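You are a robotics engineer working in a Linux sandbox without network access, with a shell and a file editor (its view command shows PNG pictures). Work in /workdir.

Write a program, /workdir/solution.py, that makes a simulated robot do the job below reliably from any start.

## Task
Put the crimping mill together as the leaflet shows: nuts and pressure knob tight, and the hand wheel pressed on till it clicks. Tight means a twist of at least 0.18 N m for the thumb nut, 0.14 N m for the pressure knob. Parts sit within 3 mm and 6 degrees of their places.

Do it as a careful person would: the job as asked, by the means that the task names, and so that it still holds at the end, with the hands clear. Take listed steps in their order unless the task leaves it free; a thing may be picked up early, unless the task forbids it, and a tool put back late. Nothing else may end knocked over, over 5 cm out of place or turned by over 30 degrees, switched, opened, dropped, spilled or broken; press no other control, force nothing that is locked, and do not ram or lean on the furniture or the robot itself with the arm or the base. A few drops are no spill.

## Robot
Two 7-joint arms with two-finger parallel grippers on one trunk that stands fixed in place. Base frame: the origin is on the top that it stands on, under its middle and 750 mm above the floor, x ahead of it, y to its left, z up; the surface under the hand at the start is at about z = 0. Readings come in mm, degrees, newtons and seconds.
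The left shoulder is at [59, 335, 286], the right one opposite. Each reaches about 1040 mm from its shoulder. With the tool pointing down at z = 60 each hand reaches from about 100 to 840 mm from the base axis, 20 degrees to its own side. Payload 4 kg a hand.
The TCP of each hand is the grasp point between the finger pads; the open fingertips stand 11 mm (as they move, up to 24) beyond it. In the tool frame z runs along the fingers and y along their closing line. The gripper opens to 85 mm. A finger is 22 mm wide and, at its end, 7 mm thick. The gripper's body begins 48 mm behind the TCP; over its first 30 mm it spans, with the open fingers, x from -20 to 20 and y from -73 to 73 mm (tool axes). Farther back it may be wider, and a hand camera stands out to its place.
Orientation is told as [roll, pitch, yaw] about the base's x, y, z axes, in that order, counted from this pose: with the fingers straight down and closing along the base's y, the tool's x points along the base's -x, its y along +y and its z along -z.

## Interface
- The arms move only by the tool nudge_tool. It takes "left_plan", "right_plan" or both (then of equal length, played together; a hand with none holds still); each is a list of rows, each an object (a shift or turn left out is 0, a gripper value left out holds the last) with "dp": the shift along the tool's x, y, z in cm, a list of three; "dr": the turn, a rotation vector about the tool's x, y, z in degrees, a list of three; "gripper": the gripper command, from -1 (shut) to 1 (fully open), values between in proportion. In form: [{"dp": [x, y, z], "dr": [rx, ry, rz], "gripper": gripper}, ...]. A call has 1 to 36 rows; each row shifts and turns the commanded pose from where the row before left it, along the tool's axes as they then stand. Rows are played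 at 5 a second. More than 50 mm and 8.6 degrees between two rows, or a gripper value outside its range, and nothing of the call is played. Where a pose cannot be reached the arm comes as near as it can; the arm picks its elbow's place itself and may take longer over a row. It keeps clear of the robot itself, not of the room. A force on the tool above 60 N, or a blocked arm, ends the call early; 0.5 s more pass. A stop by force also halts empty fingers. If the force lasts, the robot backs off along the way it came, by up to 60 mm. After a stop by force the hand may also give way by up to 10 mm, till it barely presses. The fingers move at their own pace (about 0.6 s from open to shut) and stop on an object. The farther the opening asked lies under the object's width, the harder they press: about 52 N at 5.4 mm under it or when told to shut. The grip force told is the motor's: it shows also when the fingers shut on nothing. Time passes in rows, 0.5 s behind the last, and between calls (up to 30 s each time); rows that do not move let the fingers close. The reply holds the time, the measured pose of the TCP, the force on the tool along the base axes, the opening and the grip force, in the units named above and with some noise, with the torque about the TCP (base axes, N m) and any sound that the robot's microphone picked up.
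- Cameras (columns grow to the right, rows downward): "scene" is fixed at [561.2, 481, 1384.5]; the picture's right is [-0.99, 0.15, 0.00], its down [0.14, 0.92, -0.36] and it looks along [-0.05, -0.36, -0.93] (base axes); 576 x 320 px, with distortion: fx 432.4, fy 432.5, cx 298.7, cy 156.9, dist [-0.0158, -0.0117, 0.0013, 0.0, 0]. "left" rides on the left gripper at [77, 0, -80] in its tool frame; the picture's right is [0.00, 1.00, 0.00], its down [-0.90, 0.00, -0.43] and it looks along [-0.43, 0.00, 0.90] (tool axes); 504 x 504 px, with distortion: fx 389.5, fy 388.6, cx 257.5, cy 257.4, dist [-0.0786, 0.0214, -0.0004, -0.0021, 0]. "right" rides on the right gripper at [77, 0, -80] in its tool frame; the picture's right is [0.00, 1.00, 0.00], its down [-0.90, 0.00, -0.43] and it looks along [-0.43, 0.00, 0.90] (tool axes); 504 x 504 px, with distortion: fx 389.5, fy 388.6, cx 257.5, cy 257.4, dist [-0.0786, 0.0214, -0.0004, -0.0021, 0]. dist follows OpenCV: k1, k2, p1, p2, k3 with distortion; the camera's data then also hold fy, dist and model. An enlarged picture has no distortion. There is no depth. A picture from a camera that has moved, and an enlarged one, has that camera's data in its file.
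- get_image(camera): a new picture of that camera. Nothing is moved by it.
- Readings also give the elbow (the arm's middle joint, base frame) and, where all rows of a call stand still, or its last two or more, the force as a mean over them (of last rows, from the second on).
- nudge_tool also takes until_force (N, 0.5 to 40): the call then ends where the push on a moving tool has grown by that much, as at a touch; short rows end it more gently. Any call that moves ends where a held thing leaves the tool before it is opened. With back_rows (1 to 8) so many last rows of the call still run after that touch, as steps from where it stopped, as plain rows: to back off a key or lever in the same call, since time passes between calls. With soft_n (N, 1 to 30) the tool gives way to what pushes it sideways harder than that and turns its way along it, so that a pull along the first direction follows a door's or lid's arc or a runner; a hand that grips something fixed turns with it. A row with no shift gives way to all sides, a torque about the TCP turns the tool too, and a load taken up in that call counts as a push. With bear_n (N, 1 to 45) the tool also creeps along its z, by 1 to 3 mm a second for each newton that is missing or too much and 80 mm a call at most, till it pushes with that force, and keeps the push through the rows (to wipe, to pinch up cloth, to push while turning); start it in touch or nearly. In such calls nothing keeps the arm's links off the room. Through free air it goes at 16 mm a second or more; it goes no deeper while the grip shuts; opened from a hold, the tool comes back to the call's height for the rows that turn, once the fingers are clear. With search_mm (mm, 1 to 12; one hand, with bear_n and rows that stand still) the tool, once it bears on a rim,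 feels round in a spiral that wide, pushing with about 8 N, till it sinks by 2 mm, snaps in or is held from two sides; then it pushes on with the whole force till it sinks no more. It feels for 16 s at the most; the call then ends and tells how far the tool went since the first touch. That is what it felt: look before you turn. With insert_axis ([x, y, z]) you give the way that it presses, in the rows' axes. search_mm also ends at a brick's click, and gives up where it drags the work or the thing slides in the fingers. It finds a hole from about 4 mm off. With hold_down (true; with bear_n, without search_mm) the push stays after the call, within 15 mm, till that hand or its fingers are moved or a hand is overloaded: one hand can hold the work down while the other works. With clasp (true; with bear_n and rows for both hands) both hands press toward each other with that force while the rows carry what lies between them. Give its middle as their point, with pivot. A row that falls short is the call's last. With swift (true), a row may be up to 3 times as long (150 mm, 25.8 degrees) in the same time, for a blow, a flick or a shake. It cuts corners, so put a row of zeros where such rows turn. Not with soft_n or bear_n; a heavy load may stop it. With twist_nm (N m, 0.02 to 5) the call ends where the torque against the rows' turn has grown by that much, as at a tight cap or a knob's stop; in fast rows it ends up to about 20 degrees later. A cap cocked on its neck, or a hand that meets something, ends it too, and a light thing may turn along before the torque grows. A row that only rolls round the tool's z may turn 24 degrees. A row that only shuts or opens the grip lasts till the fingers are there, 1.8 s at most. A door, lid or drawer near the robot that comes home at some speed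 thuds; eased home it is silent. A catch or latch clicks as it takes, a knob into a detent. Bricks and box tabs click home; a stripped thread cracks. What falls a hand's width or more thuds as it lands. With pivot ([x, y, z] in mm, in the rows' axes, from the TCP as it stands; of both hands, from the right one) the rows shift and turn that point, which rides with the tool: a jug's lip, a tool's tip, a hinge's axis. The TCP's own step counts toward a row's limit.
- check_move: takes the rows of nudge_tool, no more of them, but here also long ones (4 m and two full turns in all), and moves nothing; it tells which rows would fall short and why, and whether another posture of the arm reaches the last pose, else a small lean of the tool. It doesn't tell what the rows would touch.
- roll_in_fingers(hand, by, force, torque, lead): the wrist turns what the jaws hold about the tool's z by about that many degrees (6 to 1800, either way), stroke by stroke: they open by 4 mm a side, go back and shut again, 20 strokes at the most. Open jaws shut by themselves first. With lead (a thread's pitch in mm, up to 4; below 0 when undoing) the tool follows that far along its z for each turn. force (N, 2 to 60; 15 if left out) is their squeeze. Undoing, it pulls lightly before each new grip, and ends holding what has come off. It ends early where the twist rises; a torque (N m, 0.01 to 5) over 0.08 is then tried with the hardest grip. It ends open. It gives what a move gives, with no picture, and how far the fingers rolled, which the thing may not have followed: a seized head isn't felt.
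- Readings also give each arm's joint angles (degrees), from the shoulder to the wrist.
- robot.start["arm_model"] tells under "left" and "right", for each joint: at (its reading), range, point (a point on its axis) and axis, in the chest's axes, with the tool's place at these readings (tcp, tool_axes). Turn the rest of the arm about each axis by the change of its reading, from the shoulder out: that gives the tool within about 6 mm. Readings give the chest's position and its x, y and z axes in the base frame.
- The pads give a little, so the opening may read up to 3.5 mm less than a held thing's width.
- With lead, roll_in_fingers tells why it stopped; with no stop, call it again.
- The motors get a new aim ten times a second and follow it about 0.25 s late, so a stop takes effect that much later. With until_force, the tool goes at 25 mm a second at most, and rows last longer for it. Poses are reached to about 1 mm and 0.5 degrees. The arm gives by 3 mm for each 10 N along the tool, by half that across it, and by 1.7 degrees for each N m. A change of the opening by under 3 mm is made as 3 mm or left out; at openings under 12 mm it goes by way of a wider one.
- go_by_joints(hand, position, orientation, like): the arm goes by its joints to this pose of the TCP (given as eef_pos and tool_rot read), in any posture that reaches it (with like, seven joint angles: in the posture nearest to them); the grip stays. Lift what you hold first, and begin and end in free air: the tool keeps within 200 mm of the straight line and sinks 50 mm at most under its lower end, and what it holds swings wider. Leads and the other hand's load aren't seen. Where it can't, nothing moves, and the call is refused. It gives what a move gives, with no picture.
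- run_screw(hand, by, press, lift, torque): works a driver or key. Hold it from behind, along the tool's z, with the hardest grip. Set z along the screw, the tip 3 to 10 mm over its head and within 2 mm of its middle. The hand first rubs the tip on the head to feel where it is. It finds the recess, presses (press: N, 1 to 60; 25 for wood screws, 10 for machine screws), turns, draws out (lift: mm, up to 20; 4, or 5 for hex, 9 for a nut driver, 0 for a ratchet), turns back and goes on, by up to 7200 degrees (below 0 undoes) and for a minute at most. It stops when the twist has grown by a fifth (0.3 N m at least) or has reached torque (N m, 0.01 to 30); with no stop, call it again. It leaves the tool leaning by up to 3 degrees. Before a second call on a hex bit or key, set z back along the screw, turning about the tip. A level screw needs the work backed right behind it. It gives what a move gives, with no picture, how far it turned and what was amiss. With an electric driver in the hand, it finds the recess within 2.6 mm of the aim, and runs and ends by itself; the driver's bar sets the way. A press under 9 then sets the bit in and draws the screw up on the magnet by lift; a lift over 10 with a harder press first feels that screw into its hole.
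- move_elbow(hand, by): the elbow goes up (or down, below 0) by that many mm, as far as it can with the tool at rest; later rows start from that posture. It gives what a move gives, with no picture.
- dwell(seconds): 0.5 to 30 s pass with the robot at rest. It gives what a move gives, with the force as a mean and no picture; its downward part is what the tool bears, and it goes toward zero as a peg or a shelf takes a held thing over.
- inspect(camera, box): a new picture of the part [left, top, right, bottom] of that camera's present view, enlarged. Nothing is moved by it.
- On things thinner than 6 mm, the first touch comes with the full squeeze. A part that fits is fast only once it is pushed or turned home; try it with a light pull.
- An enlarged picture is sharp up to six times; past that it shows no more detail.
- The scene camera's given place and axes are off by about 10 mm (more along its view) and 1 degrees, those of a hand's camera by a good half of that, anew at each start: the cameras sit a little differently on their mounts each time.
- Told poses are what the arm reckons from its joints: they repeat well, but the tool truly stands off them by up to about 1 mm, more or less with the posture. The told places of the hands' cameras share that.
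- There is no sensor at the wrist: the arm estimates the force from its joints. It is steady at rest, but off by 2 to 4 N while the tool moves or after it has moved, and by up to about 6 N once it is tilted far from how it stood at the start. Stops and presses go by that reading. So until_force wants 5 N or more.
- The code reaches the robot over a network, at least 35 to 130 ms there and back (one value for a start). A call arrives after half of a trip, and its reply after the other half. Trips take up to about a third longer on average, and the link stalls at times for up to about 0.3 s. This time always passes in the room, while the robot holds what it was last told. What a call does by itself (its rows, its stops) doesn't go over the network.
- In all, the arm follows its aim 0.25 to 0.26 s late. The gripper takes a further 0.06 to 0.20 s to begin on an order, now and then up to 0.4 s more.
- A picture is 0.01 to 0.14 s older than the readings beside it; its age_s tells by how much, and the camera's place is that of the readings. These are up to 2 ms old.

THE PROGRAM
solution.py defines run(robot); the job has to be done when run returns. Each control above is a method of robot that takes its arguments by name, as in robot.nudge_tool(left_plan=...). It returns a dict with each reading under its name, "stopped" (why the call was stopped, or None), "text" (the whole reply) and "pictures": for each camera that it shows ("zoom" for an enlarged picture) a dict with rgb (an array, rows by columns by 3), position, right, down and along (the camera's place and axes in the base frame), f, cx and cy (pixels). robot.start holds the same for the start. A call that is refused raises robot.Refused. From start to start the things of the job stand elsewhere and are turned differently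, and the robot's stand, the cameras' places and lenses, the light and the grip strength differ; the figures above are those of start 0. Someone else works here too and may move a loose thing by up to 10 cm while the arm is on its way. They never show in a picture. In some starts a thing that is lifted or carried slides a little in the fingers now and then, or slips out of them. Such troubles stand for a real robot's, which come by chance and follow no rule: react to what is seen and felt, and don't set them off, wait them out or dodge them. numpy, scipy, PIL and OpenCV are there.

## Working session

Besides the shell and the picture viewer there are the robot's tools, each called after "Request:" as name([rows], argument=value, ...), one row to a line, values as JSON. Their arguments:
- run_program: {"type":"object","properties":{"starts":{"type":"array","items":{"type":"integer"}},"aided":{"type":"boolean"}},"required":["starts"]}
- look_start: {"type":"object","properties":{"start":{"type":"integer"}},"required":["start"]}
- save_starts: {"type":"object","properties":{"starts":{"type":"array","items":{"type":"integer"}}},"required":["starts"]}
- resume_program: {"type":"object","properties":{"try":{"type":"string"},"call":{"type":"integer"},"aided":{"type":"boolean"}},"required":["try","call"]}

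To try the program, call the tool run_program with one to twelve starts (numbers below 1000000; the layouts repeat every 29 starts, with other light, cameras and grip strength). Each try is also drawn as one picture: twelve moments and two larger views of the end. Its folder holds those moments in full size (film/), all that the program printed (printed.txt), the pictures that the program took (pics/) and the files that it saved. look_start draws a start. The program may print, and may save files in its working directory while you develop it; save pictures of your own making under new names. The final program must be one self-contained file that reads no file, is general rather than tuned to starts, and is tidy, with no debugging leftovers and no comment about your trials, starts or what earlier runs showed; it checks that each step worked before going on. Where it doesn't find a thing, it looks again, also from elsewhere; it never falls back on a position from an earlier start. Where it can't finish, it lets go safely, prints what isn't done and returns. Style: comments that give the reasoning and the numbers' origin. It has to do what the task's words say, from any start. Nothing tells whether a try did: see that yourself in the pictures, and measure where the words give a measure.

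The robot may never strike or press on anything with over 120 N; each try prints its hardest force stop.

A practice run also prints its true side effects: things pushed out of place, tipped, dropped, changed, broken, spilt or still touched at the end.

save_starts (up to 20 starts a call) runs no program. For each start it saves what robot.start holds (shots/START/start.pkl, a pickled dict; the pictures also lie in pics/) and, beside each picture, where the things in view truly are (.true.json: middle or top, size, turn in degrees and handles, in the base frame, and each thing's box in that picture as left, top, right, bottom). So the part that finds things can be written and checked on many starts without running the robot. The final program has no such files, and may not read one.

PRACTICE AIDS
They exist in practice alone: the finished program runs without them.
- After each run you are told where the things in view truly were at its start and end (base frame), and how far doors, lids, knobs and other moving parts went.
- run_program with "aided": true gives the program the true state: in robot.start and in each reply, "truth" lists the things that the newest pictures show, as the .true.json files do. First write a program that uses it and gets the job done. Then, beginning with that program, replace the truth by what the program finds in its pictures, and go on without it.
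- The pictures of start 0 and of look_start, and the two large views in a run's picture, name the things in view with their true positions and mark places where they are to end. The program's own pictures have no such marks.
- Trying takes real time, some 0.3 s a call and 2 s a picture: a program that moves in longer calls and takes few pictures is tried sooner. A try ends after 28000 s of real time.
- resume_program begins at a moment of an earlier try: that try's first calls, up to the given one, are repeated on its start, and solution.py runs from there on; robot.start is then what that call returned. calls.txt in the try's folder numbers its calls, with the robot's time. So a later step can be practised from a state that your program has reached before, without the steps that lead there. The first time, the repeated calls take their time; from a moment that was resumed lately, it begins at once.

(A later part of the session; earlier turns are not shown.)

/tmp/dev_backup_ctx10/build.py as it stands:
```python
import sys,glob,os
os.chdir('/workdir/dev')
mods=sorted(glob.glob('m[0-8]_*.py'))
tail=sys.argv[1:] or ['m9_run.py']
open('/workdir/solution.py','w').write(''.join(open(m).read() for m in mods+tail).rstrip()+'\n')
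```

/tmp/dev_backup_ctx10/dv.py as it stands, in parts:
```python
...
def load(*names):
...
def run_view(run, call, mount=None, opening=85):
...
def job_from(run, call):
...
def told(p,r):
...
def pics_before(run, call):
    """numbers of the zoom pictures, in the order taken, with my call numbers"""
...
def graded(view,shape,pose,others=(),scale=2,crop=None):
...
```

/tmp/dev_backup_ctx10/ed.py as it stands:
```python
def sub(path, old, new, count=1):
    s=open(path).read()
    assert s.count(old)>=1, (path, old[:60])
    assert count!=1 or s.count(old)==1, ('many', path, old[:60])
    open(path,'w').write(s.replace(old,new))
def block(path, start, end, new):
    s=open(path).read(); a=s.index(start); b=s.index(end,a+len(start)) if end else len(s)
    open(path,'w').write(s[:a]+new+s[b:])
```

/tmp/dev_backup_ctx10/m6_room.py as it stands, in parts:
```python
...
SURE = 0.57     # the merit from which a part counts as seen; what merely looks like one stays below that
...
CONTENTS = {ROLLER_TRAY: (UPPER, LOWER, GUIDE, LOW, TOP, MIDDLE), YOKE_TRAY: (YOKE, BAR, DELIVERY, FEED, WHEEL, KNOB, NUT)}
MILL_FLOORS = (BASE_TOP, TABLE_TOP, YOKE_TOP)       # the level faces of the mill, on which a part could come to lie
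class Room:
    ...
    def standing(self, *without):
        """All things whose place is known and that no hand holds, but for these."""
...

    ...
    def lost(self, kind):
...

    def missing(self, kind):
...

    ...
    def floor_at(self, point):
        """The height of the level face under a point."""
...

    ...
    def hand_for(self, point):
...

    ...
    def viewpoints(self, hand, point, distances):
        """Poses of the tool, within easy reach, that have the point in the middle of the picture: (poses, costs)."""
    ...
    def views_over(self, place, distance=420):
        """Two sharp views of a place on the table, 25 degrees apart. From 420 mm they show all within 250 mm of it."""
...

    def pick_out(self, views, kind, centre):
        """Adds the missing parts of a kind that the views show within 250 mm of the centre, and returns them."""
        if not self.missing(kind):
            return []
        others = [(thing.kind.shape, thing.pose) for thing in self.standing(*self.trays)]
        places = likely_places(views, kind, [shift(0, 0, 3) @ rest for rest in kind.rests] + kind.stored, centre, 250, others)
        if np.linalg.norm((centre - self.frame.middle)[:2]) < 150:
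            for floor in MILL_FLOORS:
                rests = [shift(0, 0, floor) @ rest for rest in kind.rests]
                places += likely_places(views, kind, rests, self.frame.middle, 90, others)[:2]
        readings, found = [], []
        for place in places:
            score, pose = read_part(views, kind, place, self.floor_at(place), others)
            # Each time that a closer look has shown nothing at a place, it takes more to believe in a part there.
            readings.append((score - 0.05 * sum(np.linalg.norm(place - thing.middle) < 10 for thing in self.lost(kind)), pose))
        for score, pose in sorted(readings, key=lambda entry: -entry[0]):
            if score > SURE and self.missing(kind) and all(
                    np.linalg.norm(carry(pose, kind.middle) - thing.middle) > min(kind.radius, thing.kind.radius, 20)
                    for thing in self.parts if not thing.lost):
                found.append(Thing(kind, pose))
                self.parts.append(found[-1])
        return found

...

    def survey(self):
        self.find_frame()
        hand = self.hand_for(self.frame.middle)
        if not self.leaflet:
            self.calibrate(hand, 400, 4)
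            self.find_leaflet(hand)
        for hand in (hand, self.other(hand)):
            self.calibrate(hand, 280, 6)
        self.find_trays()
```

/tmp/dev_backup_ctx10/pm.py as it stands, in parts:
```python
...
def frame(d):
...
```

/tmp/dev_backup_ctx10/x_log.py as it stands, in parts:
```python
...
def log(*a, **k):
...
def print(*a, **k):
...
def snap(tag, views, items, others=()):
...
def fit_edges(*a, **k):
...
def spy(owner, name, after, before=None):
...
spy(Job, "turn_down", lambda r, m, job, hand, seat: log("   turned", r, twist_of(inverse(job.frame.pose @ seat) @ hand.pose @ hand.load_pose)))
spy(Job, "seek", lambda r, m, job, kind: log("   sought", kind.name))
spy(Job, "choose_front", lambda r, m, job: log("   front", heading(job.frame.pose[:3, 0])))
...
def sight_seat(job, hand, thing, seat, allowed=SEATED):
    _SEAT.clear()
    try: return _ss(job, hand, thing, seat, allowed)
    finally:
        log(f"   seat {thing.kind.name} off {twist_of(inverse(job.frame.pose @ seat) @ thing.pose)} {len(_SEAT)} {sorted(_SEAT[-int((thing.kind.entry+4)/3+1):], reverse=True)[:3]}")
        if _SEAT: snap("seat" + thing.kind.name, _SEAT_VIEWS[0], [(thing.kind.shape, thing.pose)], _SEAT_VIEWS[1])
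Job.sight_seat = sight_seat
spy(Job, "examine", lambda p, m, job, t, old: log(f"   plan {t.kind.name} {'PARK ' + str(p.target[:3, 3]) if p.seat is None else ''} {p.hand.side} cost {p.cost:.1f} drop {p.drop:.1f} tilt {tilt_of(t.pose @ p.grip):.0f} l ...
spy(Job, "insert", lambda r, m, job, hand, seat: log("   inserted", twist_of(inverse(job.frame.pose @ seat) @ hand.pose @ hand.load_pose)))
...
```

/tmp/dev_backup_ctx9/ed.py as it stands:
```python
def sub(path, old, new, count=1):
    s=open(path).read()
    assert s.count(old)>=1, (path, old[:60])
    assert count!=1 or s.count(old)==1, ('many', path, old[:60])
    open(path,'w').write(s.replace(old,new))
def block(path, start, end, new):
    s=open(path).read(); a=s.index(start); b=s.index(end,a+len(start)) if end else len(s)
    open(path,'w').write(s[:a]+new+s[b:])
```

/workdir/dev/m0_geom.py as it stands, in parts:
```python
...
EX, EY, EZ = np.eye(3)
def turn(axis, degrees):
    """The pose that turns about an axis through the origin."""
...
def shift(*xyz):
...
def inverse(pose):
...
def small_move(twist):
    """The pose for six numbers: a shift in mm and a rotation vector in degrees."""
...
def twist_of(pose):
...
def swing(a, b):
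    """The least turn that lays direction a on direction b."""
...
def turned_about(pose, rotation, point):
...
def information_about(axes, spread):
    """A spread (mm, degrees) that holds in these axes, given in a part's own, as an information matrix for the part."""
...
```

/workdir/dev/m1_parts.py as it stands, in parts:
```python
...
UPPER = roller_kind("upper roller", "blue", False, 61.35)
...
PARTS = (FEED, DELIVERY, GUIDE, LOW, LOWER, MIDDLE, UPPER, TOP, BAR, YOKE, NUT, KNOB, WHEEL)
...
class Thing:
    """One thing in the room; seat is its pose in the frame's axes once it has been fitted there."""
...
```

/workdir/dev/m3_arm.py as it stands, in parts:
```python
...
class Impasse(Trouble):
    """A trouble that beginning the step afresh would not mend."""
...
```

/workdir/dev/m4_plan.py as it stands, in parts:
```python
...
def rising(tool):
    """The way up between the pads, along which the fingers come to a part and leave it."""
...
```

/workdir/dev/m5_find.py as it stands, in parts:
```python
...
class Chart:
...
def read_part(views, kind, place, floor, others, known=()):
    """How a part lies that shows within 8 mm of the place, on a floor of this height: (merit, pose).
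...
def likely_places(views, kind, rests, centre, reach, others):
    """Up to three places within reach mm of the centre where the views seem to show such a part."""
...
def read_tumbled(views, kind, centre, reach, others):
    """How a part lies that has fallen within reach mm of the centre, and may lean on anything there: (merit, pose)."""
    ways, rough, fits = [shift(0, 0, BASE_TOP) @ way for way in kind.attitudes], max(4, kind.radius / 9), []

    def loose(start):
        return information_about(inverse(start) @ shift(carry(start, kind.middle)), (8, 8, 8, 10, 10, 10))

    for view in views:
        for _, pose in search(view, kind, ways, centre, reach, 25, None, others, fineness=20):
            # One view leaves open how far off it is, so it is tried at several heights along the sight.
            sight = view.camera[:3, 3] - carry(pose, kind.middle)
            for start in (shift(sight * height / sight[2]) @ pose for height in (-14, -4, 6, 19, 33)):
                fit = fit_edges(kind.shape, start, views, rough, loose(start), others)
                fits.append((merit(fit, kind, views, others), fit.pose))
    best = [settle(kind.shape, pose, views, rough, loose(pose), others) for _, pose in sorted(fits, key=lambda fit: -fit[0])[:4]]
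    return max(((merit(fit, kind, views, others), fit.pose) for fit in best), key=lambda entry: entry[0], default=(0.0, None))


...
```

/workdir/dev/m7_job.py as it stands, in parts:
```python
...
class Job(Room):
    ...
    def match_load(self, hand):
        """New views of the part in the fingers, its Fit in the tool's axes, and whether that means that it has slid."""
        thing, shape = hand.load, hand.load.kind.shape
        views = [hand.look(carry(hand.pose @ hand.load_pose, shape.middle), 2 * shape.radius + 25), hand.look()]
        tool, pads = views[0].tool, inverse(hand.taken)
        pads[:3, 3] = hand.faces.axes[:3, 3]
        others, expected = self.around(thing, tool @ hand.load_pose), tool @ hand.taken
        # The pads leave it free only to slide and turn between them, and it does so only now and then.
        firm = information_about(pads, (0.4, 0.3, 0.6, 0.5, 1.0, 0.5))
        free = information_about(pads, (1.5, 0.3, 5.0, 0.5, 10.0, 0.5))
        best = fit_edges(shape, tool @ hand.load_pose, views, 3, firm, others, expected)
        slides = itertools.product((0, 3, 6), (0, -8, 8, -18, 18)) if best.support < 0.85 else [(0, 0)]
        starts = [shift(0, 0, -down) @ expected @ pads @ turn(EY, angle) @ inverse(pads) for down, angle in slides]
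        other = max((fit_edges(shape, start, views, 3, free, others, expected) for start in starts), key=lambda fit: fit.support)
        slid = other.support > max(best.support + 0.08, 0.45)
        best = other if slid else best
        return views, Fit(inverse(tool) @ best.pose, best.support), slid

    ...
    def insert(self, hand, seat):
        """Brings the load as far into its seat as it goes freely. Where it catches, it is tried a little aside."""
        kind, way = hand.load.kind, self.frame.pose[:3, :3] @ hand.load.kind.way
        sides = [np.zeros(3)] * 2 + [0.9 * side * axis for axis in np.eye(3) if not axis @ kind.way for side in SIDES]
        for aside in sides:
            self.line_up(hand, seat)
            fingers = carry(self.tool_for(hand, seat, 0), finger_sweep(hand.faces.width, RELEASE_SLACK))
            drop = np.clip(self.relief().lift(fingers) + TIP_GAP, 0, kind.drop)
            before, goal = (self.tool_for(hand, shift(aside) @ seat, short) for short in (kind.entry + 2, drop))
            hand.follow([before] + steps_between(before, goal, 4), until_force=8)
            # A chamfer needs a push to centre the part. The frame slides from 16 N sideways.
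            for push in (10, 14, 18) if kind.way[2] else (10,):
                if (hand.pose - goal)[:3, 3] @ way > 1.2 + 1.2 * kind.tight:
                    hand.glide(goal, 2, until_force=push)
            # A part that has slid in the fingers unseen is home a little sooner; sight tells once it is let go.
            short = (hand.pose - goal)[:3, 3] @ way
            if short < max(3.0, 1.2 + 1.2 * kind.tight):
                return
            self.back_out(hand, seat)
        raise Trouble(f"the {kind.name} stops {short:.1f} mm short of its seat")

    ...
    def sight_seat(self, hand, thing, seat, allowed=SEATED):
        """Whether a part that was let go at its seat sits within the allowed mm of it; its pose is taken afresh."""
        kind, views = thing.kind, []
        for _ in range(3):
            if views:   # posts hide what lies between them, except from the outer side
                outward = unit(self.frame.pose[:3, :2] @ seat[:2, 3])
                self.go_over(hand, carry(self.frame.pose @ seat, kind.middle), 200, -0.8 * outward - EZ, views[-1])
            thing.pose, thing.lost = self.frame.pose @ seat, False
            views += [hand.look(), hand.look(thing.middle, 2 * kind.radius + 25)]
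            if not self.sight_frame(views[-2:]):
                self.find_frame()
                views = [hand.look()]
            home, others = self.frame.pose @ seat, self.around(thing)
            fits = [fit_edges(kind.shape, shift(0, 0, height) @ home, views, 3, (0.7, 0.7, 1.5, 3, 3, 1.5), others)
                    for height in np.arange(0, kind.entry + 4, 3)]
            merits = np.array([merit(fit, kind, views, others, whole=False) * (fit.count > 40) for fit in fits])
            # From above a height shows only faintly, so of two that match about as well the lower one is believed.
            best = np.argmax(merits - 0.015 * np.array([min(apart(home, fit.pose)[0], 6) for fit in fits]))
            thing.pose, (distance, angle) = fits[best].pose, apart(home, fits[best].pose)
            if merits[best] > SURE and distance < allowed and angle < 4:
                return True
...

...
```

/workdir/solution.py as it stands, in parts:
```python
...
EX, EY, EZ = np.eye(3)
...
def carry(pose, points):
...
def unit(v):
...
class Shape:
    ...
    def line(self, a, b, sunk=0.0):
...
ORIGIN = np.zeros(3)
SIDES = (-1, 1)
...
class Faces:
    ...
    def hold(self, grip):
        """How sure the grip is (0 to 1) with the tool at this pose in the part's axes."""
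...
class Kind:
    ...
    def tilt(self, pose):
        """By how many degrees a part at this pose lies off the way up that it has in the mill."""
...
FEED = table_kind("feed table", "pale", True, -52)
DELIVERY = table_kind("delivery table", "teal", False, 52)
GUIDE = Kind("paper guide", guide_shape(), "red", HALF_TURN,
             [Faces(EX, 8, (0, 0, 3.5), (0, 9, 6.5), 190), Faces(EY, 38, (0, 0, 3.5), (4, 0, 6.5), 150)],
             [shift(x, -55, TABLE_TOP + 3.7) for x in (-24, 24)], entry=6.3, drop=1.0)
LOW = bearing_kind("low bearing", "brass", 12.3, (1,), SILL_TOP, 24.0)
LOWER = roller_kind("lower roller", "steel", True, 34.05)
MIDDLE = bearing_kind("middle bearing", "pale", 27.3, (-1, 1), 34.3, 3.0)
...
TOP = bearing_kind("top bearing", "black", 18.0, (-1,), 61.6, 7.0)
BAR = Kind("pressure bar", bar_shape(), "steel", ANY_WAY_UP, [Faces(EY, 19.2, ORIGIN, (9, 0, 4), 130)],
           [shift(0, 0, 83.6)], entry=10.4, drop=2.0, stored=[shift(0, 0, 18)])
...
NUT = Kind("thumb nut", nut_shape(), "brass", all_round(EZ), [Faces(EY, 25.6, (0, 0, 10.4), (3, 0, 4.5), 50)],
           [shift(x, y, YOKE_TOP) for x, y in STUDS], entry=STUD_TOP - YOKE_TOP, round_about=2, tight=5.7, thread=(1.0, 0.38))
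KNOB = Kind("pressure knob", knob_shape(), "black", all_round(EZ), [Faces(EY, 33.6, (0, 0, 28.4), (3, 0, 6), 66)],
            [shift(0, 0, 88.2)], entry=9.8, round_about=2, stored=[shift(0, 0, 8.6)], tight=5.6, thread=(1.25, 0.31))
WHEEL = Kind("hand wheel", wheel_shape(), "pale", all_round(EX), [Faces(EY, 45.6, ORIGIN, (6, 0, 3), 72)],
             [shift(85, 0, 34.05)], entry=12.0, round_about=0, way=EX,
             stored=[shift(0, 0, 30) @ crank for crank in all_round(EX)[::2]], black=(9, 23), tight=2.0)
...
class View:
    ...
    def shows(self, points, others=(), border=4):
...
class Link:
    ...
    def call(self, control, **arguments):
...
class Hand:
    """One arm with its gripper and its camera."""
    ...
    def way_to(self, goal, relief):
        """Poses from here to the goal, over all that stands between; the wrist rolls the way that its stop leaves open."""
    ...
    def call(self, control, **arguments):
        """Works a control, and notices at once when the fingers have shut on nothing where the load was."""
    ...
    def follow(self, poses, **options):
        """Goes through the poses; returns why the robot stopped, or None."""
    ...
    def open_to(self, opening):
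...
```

```bash
cd /workdir/dev; export OMP_NUM_THREADS=1; cat > _e.py <<'EOF'
from ed import *
sub('m5_find.py','centre, reach, 25, None, others, fineness=20)','centre, reach, 40, None, others, fineness=20)')
p='m6_room.py'
block(p,'    def pick_out(','    def survey(','''    def scenery(self):
        return [(thing.kind.shape, thing.pose) for thing in self.standing(*self.trays)]

    def pick_out(self, views, kind, centre):
        """Adds the missing parts of a kind that the views show within 250 mm of the centre, and returns them."""
        if not self.missing(kind):
            return []
        others = self.scenery()
        places = likely_places(views, kind, [shift(0, 0, 3) @ rest for rest in kind.rests] + kind.stored, centre, 250, others)
        if np.linalg.norm((centre - self.frame.middle)[:2]) < 150:
            for floor in MILL_FLOORS:
                rests = [shift(0, 0, floor) @ rest for rest in kind.rests]
                places += likely_places(views, kind, rests, self.frame.middle, 90, others)[:2]
        return self.admit(kind, [read_part(views, kind, place, self.floor_at(place), others) for place in places])

    def admit(self, kind, readings):
        """Adds the missing parts for which these readings (merit, pose) are sure enough, and returns them."""
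        found = []
        for score, pose in sorted((reading for reading in readings if reading[0] > SURE), key=lambda reading: -reading[0]):
            part = Thing(kind, pose)
            # Each time that a closer look has shown nothing at a place, it takes more to believe in a part there.
            doubt = 0.05 * sum(np.linalg.norm(part.middle - thing.middle) < 10 for thing in self.lost(kind))
            if score > SURE + doubt and self.missing(kind) and all(
                    np.linalg.norm(part.middle - thing.middle) > min(kind.radius, thing.kind.radius, 20)
                    for thing in self.parts if not thing.lost):
                found.append(part)
                self.parts.append(part)
        return found

    def seek(self, kind):
        """Looks for missing parts of a kind: where one was last, in the trays, on the mill, and then farther out."""
        trays = [tray.middle for tray in sorted(self.trays, key=lambda tray: kind not in CONTENTS.get(tray.kind, ()))]
        last = [thing.middle * (1, 1, 0) for thing in self.lost(kind)[-1:]]
        centres = [*last, *trays[:1], self.frame.pose[:3, 3], *trays[1:]]
        for distance in (420, 300):
            ring = [centre + 0.6 * distance * turn(EZ, way)[:3, 0] for centre in centres for way in range(0, 360, 60)]
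            looked = []
            for place in (*centres, *ring):
                if all(np.linalg.norm(place - other) > 0.3 * distance for other in looked) and len(
                        self.viewpoints(self.hand_for(place), place, (distance, distance + 50))[0]):
                    looked.append(place)
                    views = self.views_over(place, distance)
                    for sought in (kind, *(other for other in PARTS if other is not kind)):
                        self.pick_out(views, sought, place)
                    if self.missing(kind) and any(np.linalg.norm(place - other) < 0.65 * distance for other in last):
                        self.admit(kind, [read_tumbled(views, kind, place, 120, self.scenery())])
                    if not self.missing(kind):
                        return
        raise Impasse(f"a {kind.name} isn't seen anywhere")

''')
EOF
python3 _e.py; sed -n '/== upper roller/,/== top bearing/p' ../runs/029_start58/log.txt | cut -c1-175 | head -40; ls ../runs/029_start58/ | grep -E "state|s0[45]" | tr '\n' ' '
```

```text
== upper roller at call 448 t 695.8 real 1599 cpu 241
      #449 t=701.3 real=4.2 nudge_ r n=18  p=[529.7, -283.8, 102.7] r=[-0.1, -0.4, 135.0] F=[-0.3, -1.0, -0.9] M=[0.35, -0.17, -0.1] w=85.2 g=0.0  j=[33, 41, 44, 99, -35, 54, 
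      #450 t=702.9 real=1.2 move_e r n=0 {'by': 300} p=[529.5, -283.7, 102.7] r=[-0.1, -0.3, 135.1] F=[-0.2, 0.4, -0.6] M=[0.1, -0.23, -0.14] w=85.2 g=0.0 ['right hand out of 
      #452 t=704.2 real=0.9 nudge_ r n=3  p=[570.5, -327.1, 90.6] r=[0.0, -0.6, 134.7] F=[0.2, -0.9, -0.9] M=[0.24, -0.15, 0.04] w=85.2 g=0.1 
   read upper roller merit 0.88 at [ 575.5 -330.9   24.9] tilt 0 moved [-0.4  -0.   -1.02  0.    0.3   0.14]
   plan upper roller  right cost 0.0 drop 0.0 tilt 0 lean 0 hold 1.00
      #454 t=706.1 real=1.6 nudge_ r n=1  p=[570.5, -327.1, 90.6] r=[0.0, -0.5, 134.7] F=[0.2, -0.8, -1.1] M=[0.22, -0.15, 0.04] w=36.4 g=0.1 
      #455 t=707.1 real=0.8 nudge_ r n=2  p=[570.7, -327.2, 84.6] r=[0.0, -0.5, 134.7] F=[-0.9, -1.7, 1.1] M=[0.4, -0.28, 0.01] w=36.4 g=0.2 
      #456 t=709.5 real=2.2 nudge_ r n=9 {'until_force': 8} p=[570.8, -326.5, 44.2] r=[0.0, -0.5, 134.7] F=[-0.6, 0.1, -0.3] M=[0.11, -0.29, 0.01] w=36.4 g=0.0 
      #457 t=710.4 real=1.2 nudge_ r n=1  p=[570.9, -326.5, 44.2] r=[0.0, -0.5, 134.7] F=[-0.6, -0.2, -0.4] M=[0.19, -0.18, 0.04] w=26.8 g=41.6 
      #458 t=712.3 real=2.6 nudge_ r n=7  p=[570.9, -326.9, 85.1] r=[0.0, -0.5, 134.7] F=[1.2, 1.0, -4.0] M=[-0.18, -0.01, -0.03] w=26.8 g=42.3 
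      #459 t=718.6 real=7.5 nudge_ r n=28  p=[434.0, -98.0, 154.1] r=[-0.2, -0.3, -22.5] F=[-0.5, -1.9, -3.4] M=[0.29, -0.16, -0.05] w=26.4 g=42.0  j=[8, 32, -36, 100, 23, 55,
   frame True sup 0.93 n 236 moved [-0.2   0.16 -0.21 -0.01 -0.01  0.11]
      #461 t=720.0 real=1.4 nudge_ r n=3  p=[434.2, -97.4, 123.9] r=[-0.1, -0.3, -22.1] F=[0.6, -0.4, -2.3] M=[0.15, -0.08, -0.03] w=26.4 g=41.8 
   load firm 0.45 n 428 slid 0.51  moved [ 0.28  0.08 -0.35  0.   -0.34  0.03]
   frame True sup 0.87 n 522 moved [ 0.1   0.05  0.22  0.   -0.07 -0.02]
      #464 t=721.8 real=1.9 nudge_ r n=2  p=[434.6, -98.3, 117.7] r=[0.1, 0.3, -22.1] F=[-0.4, -1.7, -2.7] M=[0.26, -0.26, 0.03] w=26.4 g=42.2 
   load firm 0.44 n 426 slid 0.56 SLID moved [  5.07   0.09  10.84   0.   -14.87  -0.01]
      #467 t=724.0 real=2.1 nudge_ r n=3  p=[434.4, -98.2, 131.9] r=[0.1, 0.3, -22.1] F=[-0.8, -0.2, -2.2] M=[0.01, -0.31, -0.02] w=26.4 g=42.4 
   load firm 0.47 n 396 slid 0.54  moved [ 0.29 -0.02  0.48  0.   -0.57 -0.1 ]
      #470 t=726.0 real=2.0 nudge_ r n=3  p=[434.9, -98.2, 117.9] r=[0.1, 0.3, -22.1] F=[1.7, -0.6, -1.9] M=[0.08, 0.0, 0.09] w=26.4 g=42.1 
   frame True sup 0.92 n 542 moved [-0.3  -0.07 -0.26  0.    0.08 -0.01]
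      #471 t=728.6 real=3.6 nudge_ r n=11 {'until_force': 8} p=[434.9, -98.1, 93.2] r=[-0.2, 0.6, -22.6] F=[-0.3, -0.8, -2.8] M=[0.24, -0.31, -0.01] w=26.4 g=42.1 ["stopped in
      #472 t=730.6 real=3.9 nudge_ r n=7 {'until_force': 10} p=[435.0, -97.6, 81.3] r=[-0.1, 0.7, -22.6] F=[-0.5, -1.5, -0.2] M=[0.26, -0.44, -0.01] w=26.4 g=41.5 
   inserted [-0.21  0.41 -0.02 -0.11 -0.02 -0.2 ]
      #473 t=731.7 real=2.4 nudge_ r n=1  p=[435.1, -97.6, 81.4] r=[-0.1, 0.7, -22.1] F=[-1.5, -2.0, -0.9] M=[0.35, -0.48, -0.05] w=32.0 g=0.0 
      #474 t=733.1 real=1.1 nudge_ r n=1  p=[435.0, -97.6, 81.3] r=[-0.1, 0.7, -22.1] F=[-1.6, -2.0, -0.8] M=[0.34, -0.5, -0.05] w=85.2 g=0.2 
   frame True sup 0.88 n 656 moved [ 0.41 -0.26  0.35  0.01 -0.14 -0.09]
   seat upper roller off [-0.46  0.5   0.89 -0.01  0.15  0.18] 13 [(0.6, 408, 62.4), (0.54, 442, 62.6), (0.52, 452, 62.9)]
== top bearing at call 476 t 733.1 real 1651 cpu 246
s0401_load.jpg s0407_seatlowerroller.jpg s0411_exammiddlebearing.jpg s0419_load.jpg s0422_load.jpg s0428_seatmiddlebearing.jpg s0432_exammiddlebearing.jpg s0440_load.jpg s0443_load.jpg s0448_seatmiddlebearing.jpg s0453_examupperroller.jpg s0463_load.jpg s0466_load.jpg s0469_load.jpg s0476_seatupperroller.jpg s0480_examtopbearing.jpg s0488_load.jpg s0491_load.jpg s0498_seattopbearing.jpg s0502_examtopbearing.jpg s0510_load.jpg s0513_load.jpg s0529_seattopbearing.jpg s0542_seattopbearing.jpg s0549_examtopbearing.jpg s0558_load.jpg s0561_load.jpg s0566_seattopbearing.jpg s0570_exampressurebar.jpg s0578_load.jpg s0581_load.jpg s0585_load.jpg s0588_load.jpg s0596_seatpressurebar.jpg state_103.pkl state_129.pkl state_151.pkl state_173.pkl state_259.pkl state_336.pkl state_359.pkl state_383.pkl state_407.pkl state_428.pkl state_448.pkl state_476.pkl state_498.pkl state_533.pkl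 state_566.pkl state_596.pkl state_622.pkl state_666.pkl state_714.pkl state_750.pkl 
```

```bash
cd /workdir/dev; export OMP_NUM_THREADS=1; cat > _e.py <<'EOF'
from ed import *
p='m7_job.py'
sub(p,'''        free = information_about(pads, (1.5, 0.3, 5.0, 0.5, 10.0, 0.5))
''','''        free = information_about(pads, (4.0, 0.3, 5.0, 0.5, 10.0, 0.5))
''')
sub(p,'''        slides = itertools.product((0, 3, 6), (0, -8, 8, -18, 18)) if best.support < 0.85 else [(0, 0)]
        starts = [shift(0, 0, -down) @ expected @ pads @ turn(EY, angle) @ inverse(pads) for down, angle in slides]
''','''        slides = [*itertools.product((0,), (0, 3, 6), (0, -8, 8, -18, 18)), *itertools.product((-6, -3, 3, 6), (0, 4), (0,))]
        starts = [shift(aside * np.cross(rising(tool), tool[:3, 1]) - down * rising(tool)) @ expected @ pads @ turn(EY, angle)
                  @ inverse(pads) for aside, down, angle in slides[:None if best.support < 0.85 else 1]]
''')
EOF
python3 _e.py; python3 - <<'EOF' 2>&1 | cut -c1-200
from dv import *
run='029_start58'; job=job_from(run,448); pb=pics_before(run,0); h=job.hands[1]
t=job.loose(UPPER)[0]; t.pose=t.pose@small_move(np.array([-0.4,0,-1.02,0,.3,.14]))
place(h,told([570.9,-326.5,44.2],[0,-0.5,134.7])@shift(0,0,0)); 
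g=told(np.array([570.9,-326.5,44.2])+h.offset,[0,-0.5,134.7])
held=inverse(g)@t.pose; faces=min(UPPER.faces,key=lambda f:-abs((held@f.axes)[1,1]))
axes=held@faces.axes; held=turned_about(held,swing(axes[:3,1],np.sign(axes[1,1])*EY),axes[:3,3])
for calls in ((462,463),(465,466),(468,469)):
    h.load,h.faces=t,faces; h.taken=h.load_pose=shift(0,-axes[1,3],0)@held
    vs=[run_view(run,pb[c],h.mount,26) for c in calls]; it=iter(vs); h.look=lambda *a:next(it); place(h,vs[0].tool)
    views,fit,slid=job.match_load(h); print(fit.support,slid,twist_of(fit.pose@inverse(h.taken)))
cv2.imwrite('/tmp/o.png',np.hstack([cv2.resize(graded(v,UPPER.shape,v.tool@fit.pose),(700,700)) for v in views])[:,:,::-1])
EOF
```

```text
0.8628039925345619 True [ 3.28  0.05 -0.02  0.   -1.79  0.09]
0.8859864391368195 True [ 3.24  0.03 -0.01  0.   -1.76  0.05]
0.8721481903064656 True [ 3.29  0.02  0.17  0.   -1.91  0.07]
```

```bash
cd /workdir/dev; export OMP_NUM_THREADS=1; cat > _e.py <<'EOF'
from ed import *
p='m7_job.py'
sub(p,'''        sides = [np.zeros(3)] * 2 + [0.9 * side * axis for axis in np.eye(3) if not axis @ kind.way for side in SIDES]
        for aside in sides:
''','''        # The pads fix it along their closing line. Between them it may have slid, and toward the camera that hardly shows.
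        between_pads = unit(np.cross(kind.way, (seat @ inverse(hand.load_pose))[:3, 1]))
        steps = between_pads, 0.9 * np.cross(between_pads, kind.way), 2.2 * between_pads
        for aside in [ORIGIN] * 2 + [side * step for step in steps for side in SIDES]:
''')
sub(p,'''            fits = [fit_edges(kind.shape, shift(0, 0, height) @ home, views, 3, (0.7, 0.7, 1.5, 3, 3, 1.5), others)
                    for height in np.arange(0, kind.entry + 4, 3)]
''','''            starts = [shift(0, 0, height) @ home for height in np.arange(0, kind.entry + 4, 3)]
            starts += [home @ shift(3 * side * EX) for side in SIDES if kind.round_about == 0]      # a roller has end play
            fits = [fit_edges(kind.shape, start, views, 3, (0.7, 0.7, 1.5, 3, 3, 1.5), others) for start in starts]
''')
sub('x_log.py',"_SEAT[-int((thing.kind.entry+4)/3+1):]","_SEAT[-int((thing.kind.entry+4)/3+1+2*(thing.kind.round_about==0)):]")
sub('x_log.py','''spy(Job, "seek",''','''spy(globals(), "read_tumbled", lambda r, m, views, kind, c, reach, others: (log(f"   tumbled {kind.name} merit {r[0]:.2f}", None if r[1] is None else (carry(r[1], kind.middle).round(1), round(kind.tilt(r[1])))), snap("tumbled", views, [(kind.shape, r[1])], others)))
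spy(Job, "seek",''')
sub('x_log.py',"'PARK ' + str(p.target[:3, 3]) if","'PARK ' + str(round(t.kind.tilt(p.target))) + str(p.target[:3, 3]) if")
sub('x_log.py',"hold {p.faces.hold(p.grip):.2f}","hold {p.faces.hold(p.grip):.2f} w {p.faces.width}")
EOF
python3 _e.py; cat > x_drop.py <<'EOF'
# ---- development only: lets some parts fall on their way, to try the recovery
_DROPS = {}
_head = Hand.head_for
def head_for(self, goal, relief):
    if not _DROPS:
        _DROPS["rng"] = rng = np.random.default_rng(int(abs(self.link.robot.start["left_eef_pos"][0] * 10 + 7 * self.link.robot.start["pictures"]["scene"]["position"][0] * 10)))
        _DROPS["kinds"] = [(FEED, DELIVERY)[rng.integers(2)], (GUIDE, LOW, MIDDLE, TOP)[rng.integers(4)], (LOWER, UPPER, BAR, NUT, KNOB, WHEEL)[rng.integers(6)]]
        log("   will drop", [k.name for k in _DROPS["kinds"]])
    if self.load and self.load.kind in _DROPS["kinds"]:
        _DROPS["kinds"].remove(self.load.kind)
        way = self.way_to(goal, relief)
        self.follow(way[:int(len(way) * _DROPS["rng"].uniform(0.1, 1.1)) + 1])
        print("TEST DROP", self.load.kind.name, (self.pose @ self.load_pose)[:3, 3].round())
        self.link.call("nudge_tool", **{f"{self.side}_plan": [{"gripper": min(1, (self.opening + 6) / 42.5 - 1)}, {}, {}]})
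        self.open_to(0)
    return _head(self, goal, relief)
Hand.head_for = head_for
EOF
python3 build.py x_log.py x_drop.py x_run.py; python3 -m pyflakes ../solution.py 2>&1 | head; python3 -c "import ast;ast.parse(open('../solution.py').read())"; (python3 t3.py 64 77 > /tmp/a.txt 2>&1 &  python3 t3.py 73 80 > /tmp/b.txt 2>&1; wait) ; cat /tmp/a.txt /tmp/b.txt | cut -c1-800
```

```text
python3.13: No module named pyflakes
== layout 64
   high viewpoints 124
   frame [ 582.27 -202.19] heading 52 [np.float64(-0.2), np.float64(inf)] 2s
   feed  r2.6; deliv r0.7; paper r0.5; paper r0.7; low b r0.9; low b PARK r4.9[0: 0>0 h0.9]; low b r0.6; lower r0.9; middl r0.6; middl r0.4; upper r0.9; top b r1.2; top b r2.8; press r0.7; yoke r0.6; thumb r2.0; thumb l4.2[20: 1>20 h1.0]; press l4.5[0: 15>15 h1.0]; hand  l2.1 25s
== layout 77
   high viewpoints 151
   frame [461.95 -62.36] heading -87 [np.float64(0.5), np.float64(-0.2)] 2s
   feed  r1.3; deliv r1.0; paper r2.4; paper r3.9[3: 18>15 h1.0]; low b r1.6; low b r2.2; lower r0.8; middl r2.0; middl PARK r9.2[90: 45>45 h1.0]; middl r0.4; upper r0.7; top b r1.2; top b ?; press ?; yoke r0.6; thumb r1.7; thumb l5.5[7: 37>30 h1.0]; press r3.7[1: 5>5 h1.0]; hand  r2.7 21s
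== layout 73
   high viewpoints 124
   frame [494.28  22.9 ] heading 34 [np.float64(0.2), np.float64(inf)] 2s
   feed  l0.8; deliv l2.4; paper l2.1; paper r2.3; low b r1.7; low b r3.0[0: 5>5 h0.5]; lower l1.6; middl l1.4; middl r4.3[0: 40>40 h1.0]; upper l1.3; top b l3.4[0: 0>0 h0.9]; top b PARK r7.0[0: 30>30 h1.0]; top b r1.0; press l0.7; yoke l0.5; thumb l1.1; thumb l3.4[0: 0>0 h1.0]; press l4.9[2: 21>20 h1.0]; hand  l2.3 28s
== layout 80
   high viewpoints 133
   frame [502.73 -84.89] heading -132 [np.float64(0.6), np.float64(-0.2)] 2s
   feed  l1.0; deliv l0.8; paper r0.5; paper PARK r11.2[90: 40>50 h0.3]; paper r0.3; low b r1.0; low b r1.9; lower r0.9; middl r0.7; middl r0.9; upper r0.8; top b r1.0; top b r1.4; press r0.4; yoke r0.5; thumb ?; thumb ?; press l1.2; hand  l2.8 19s
```

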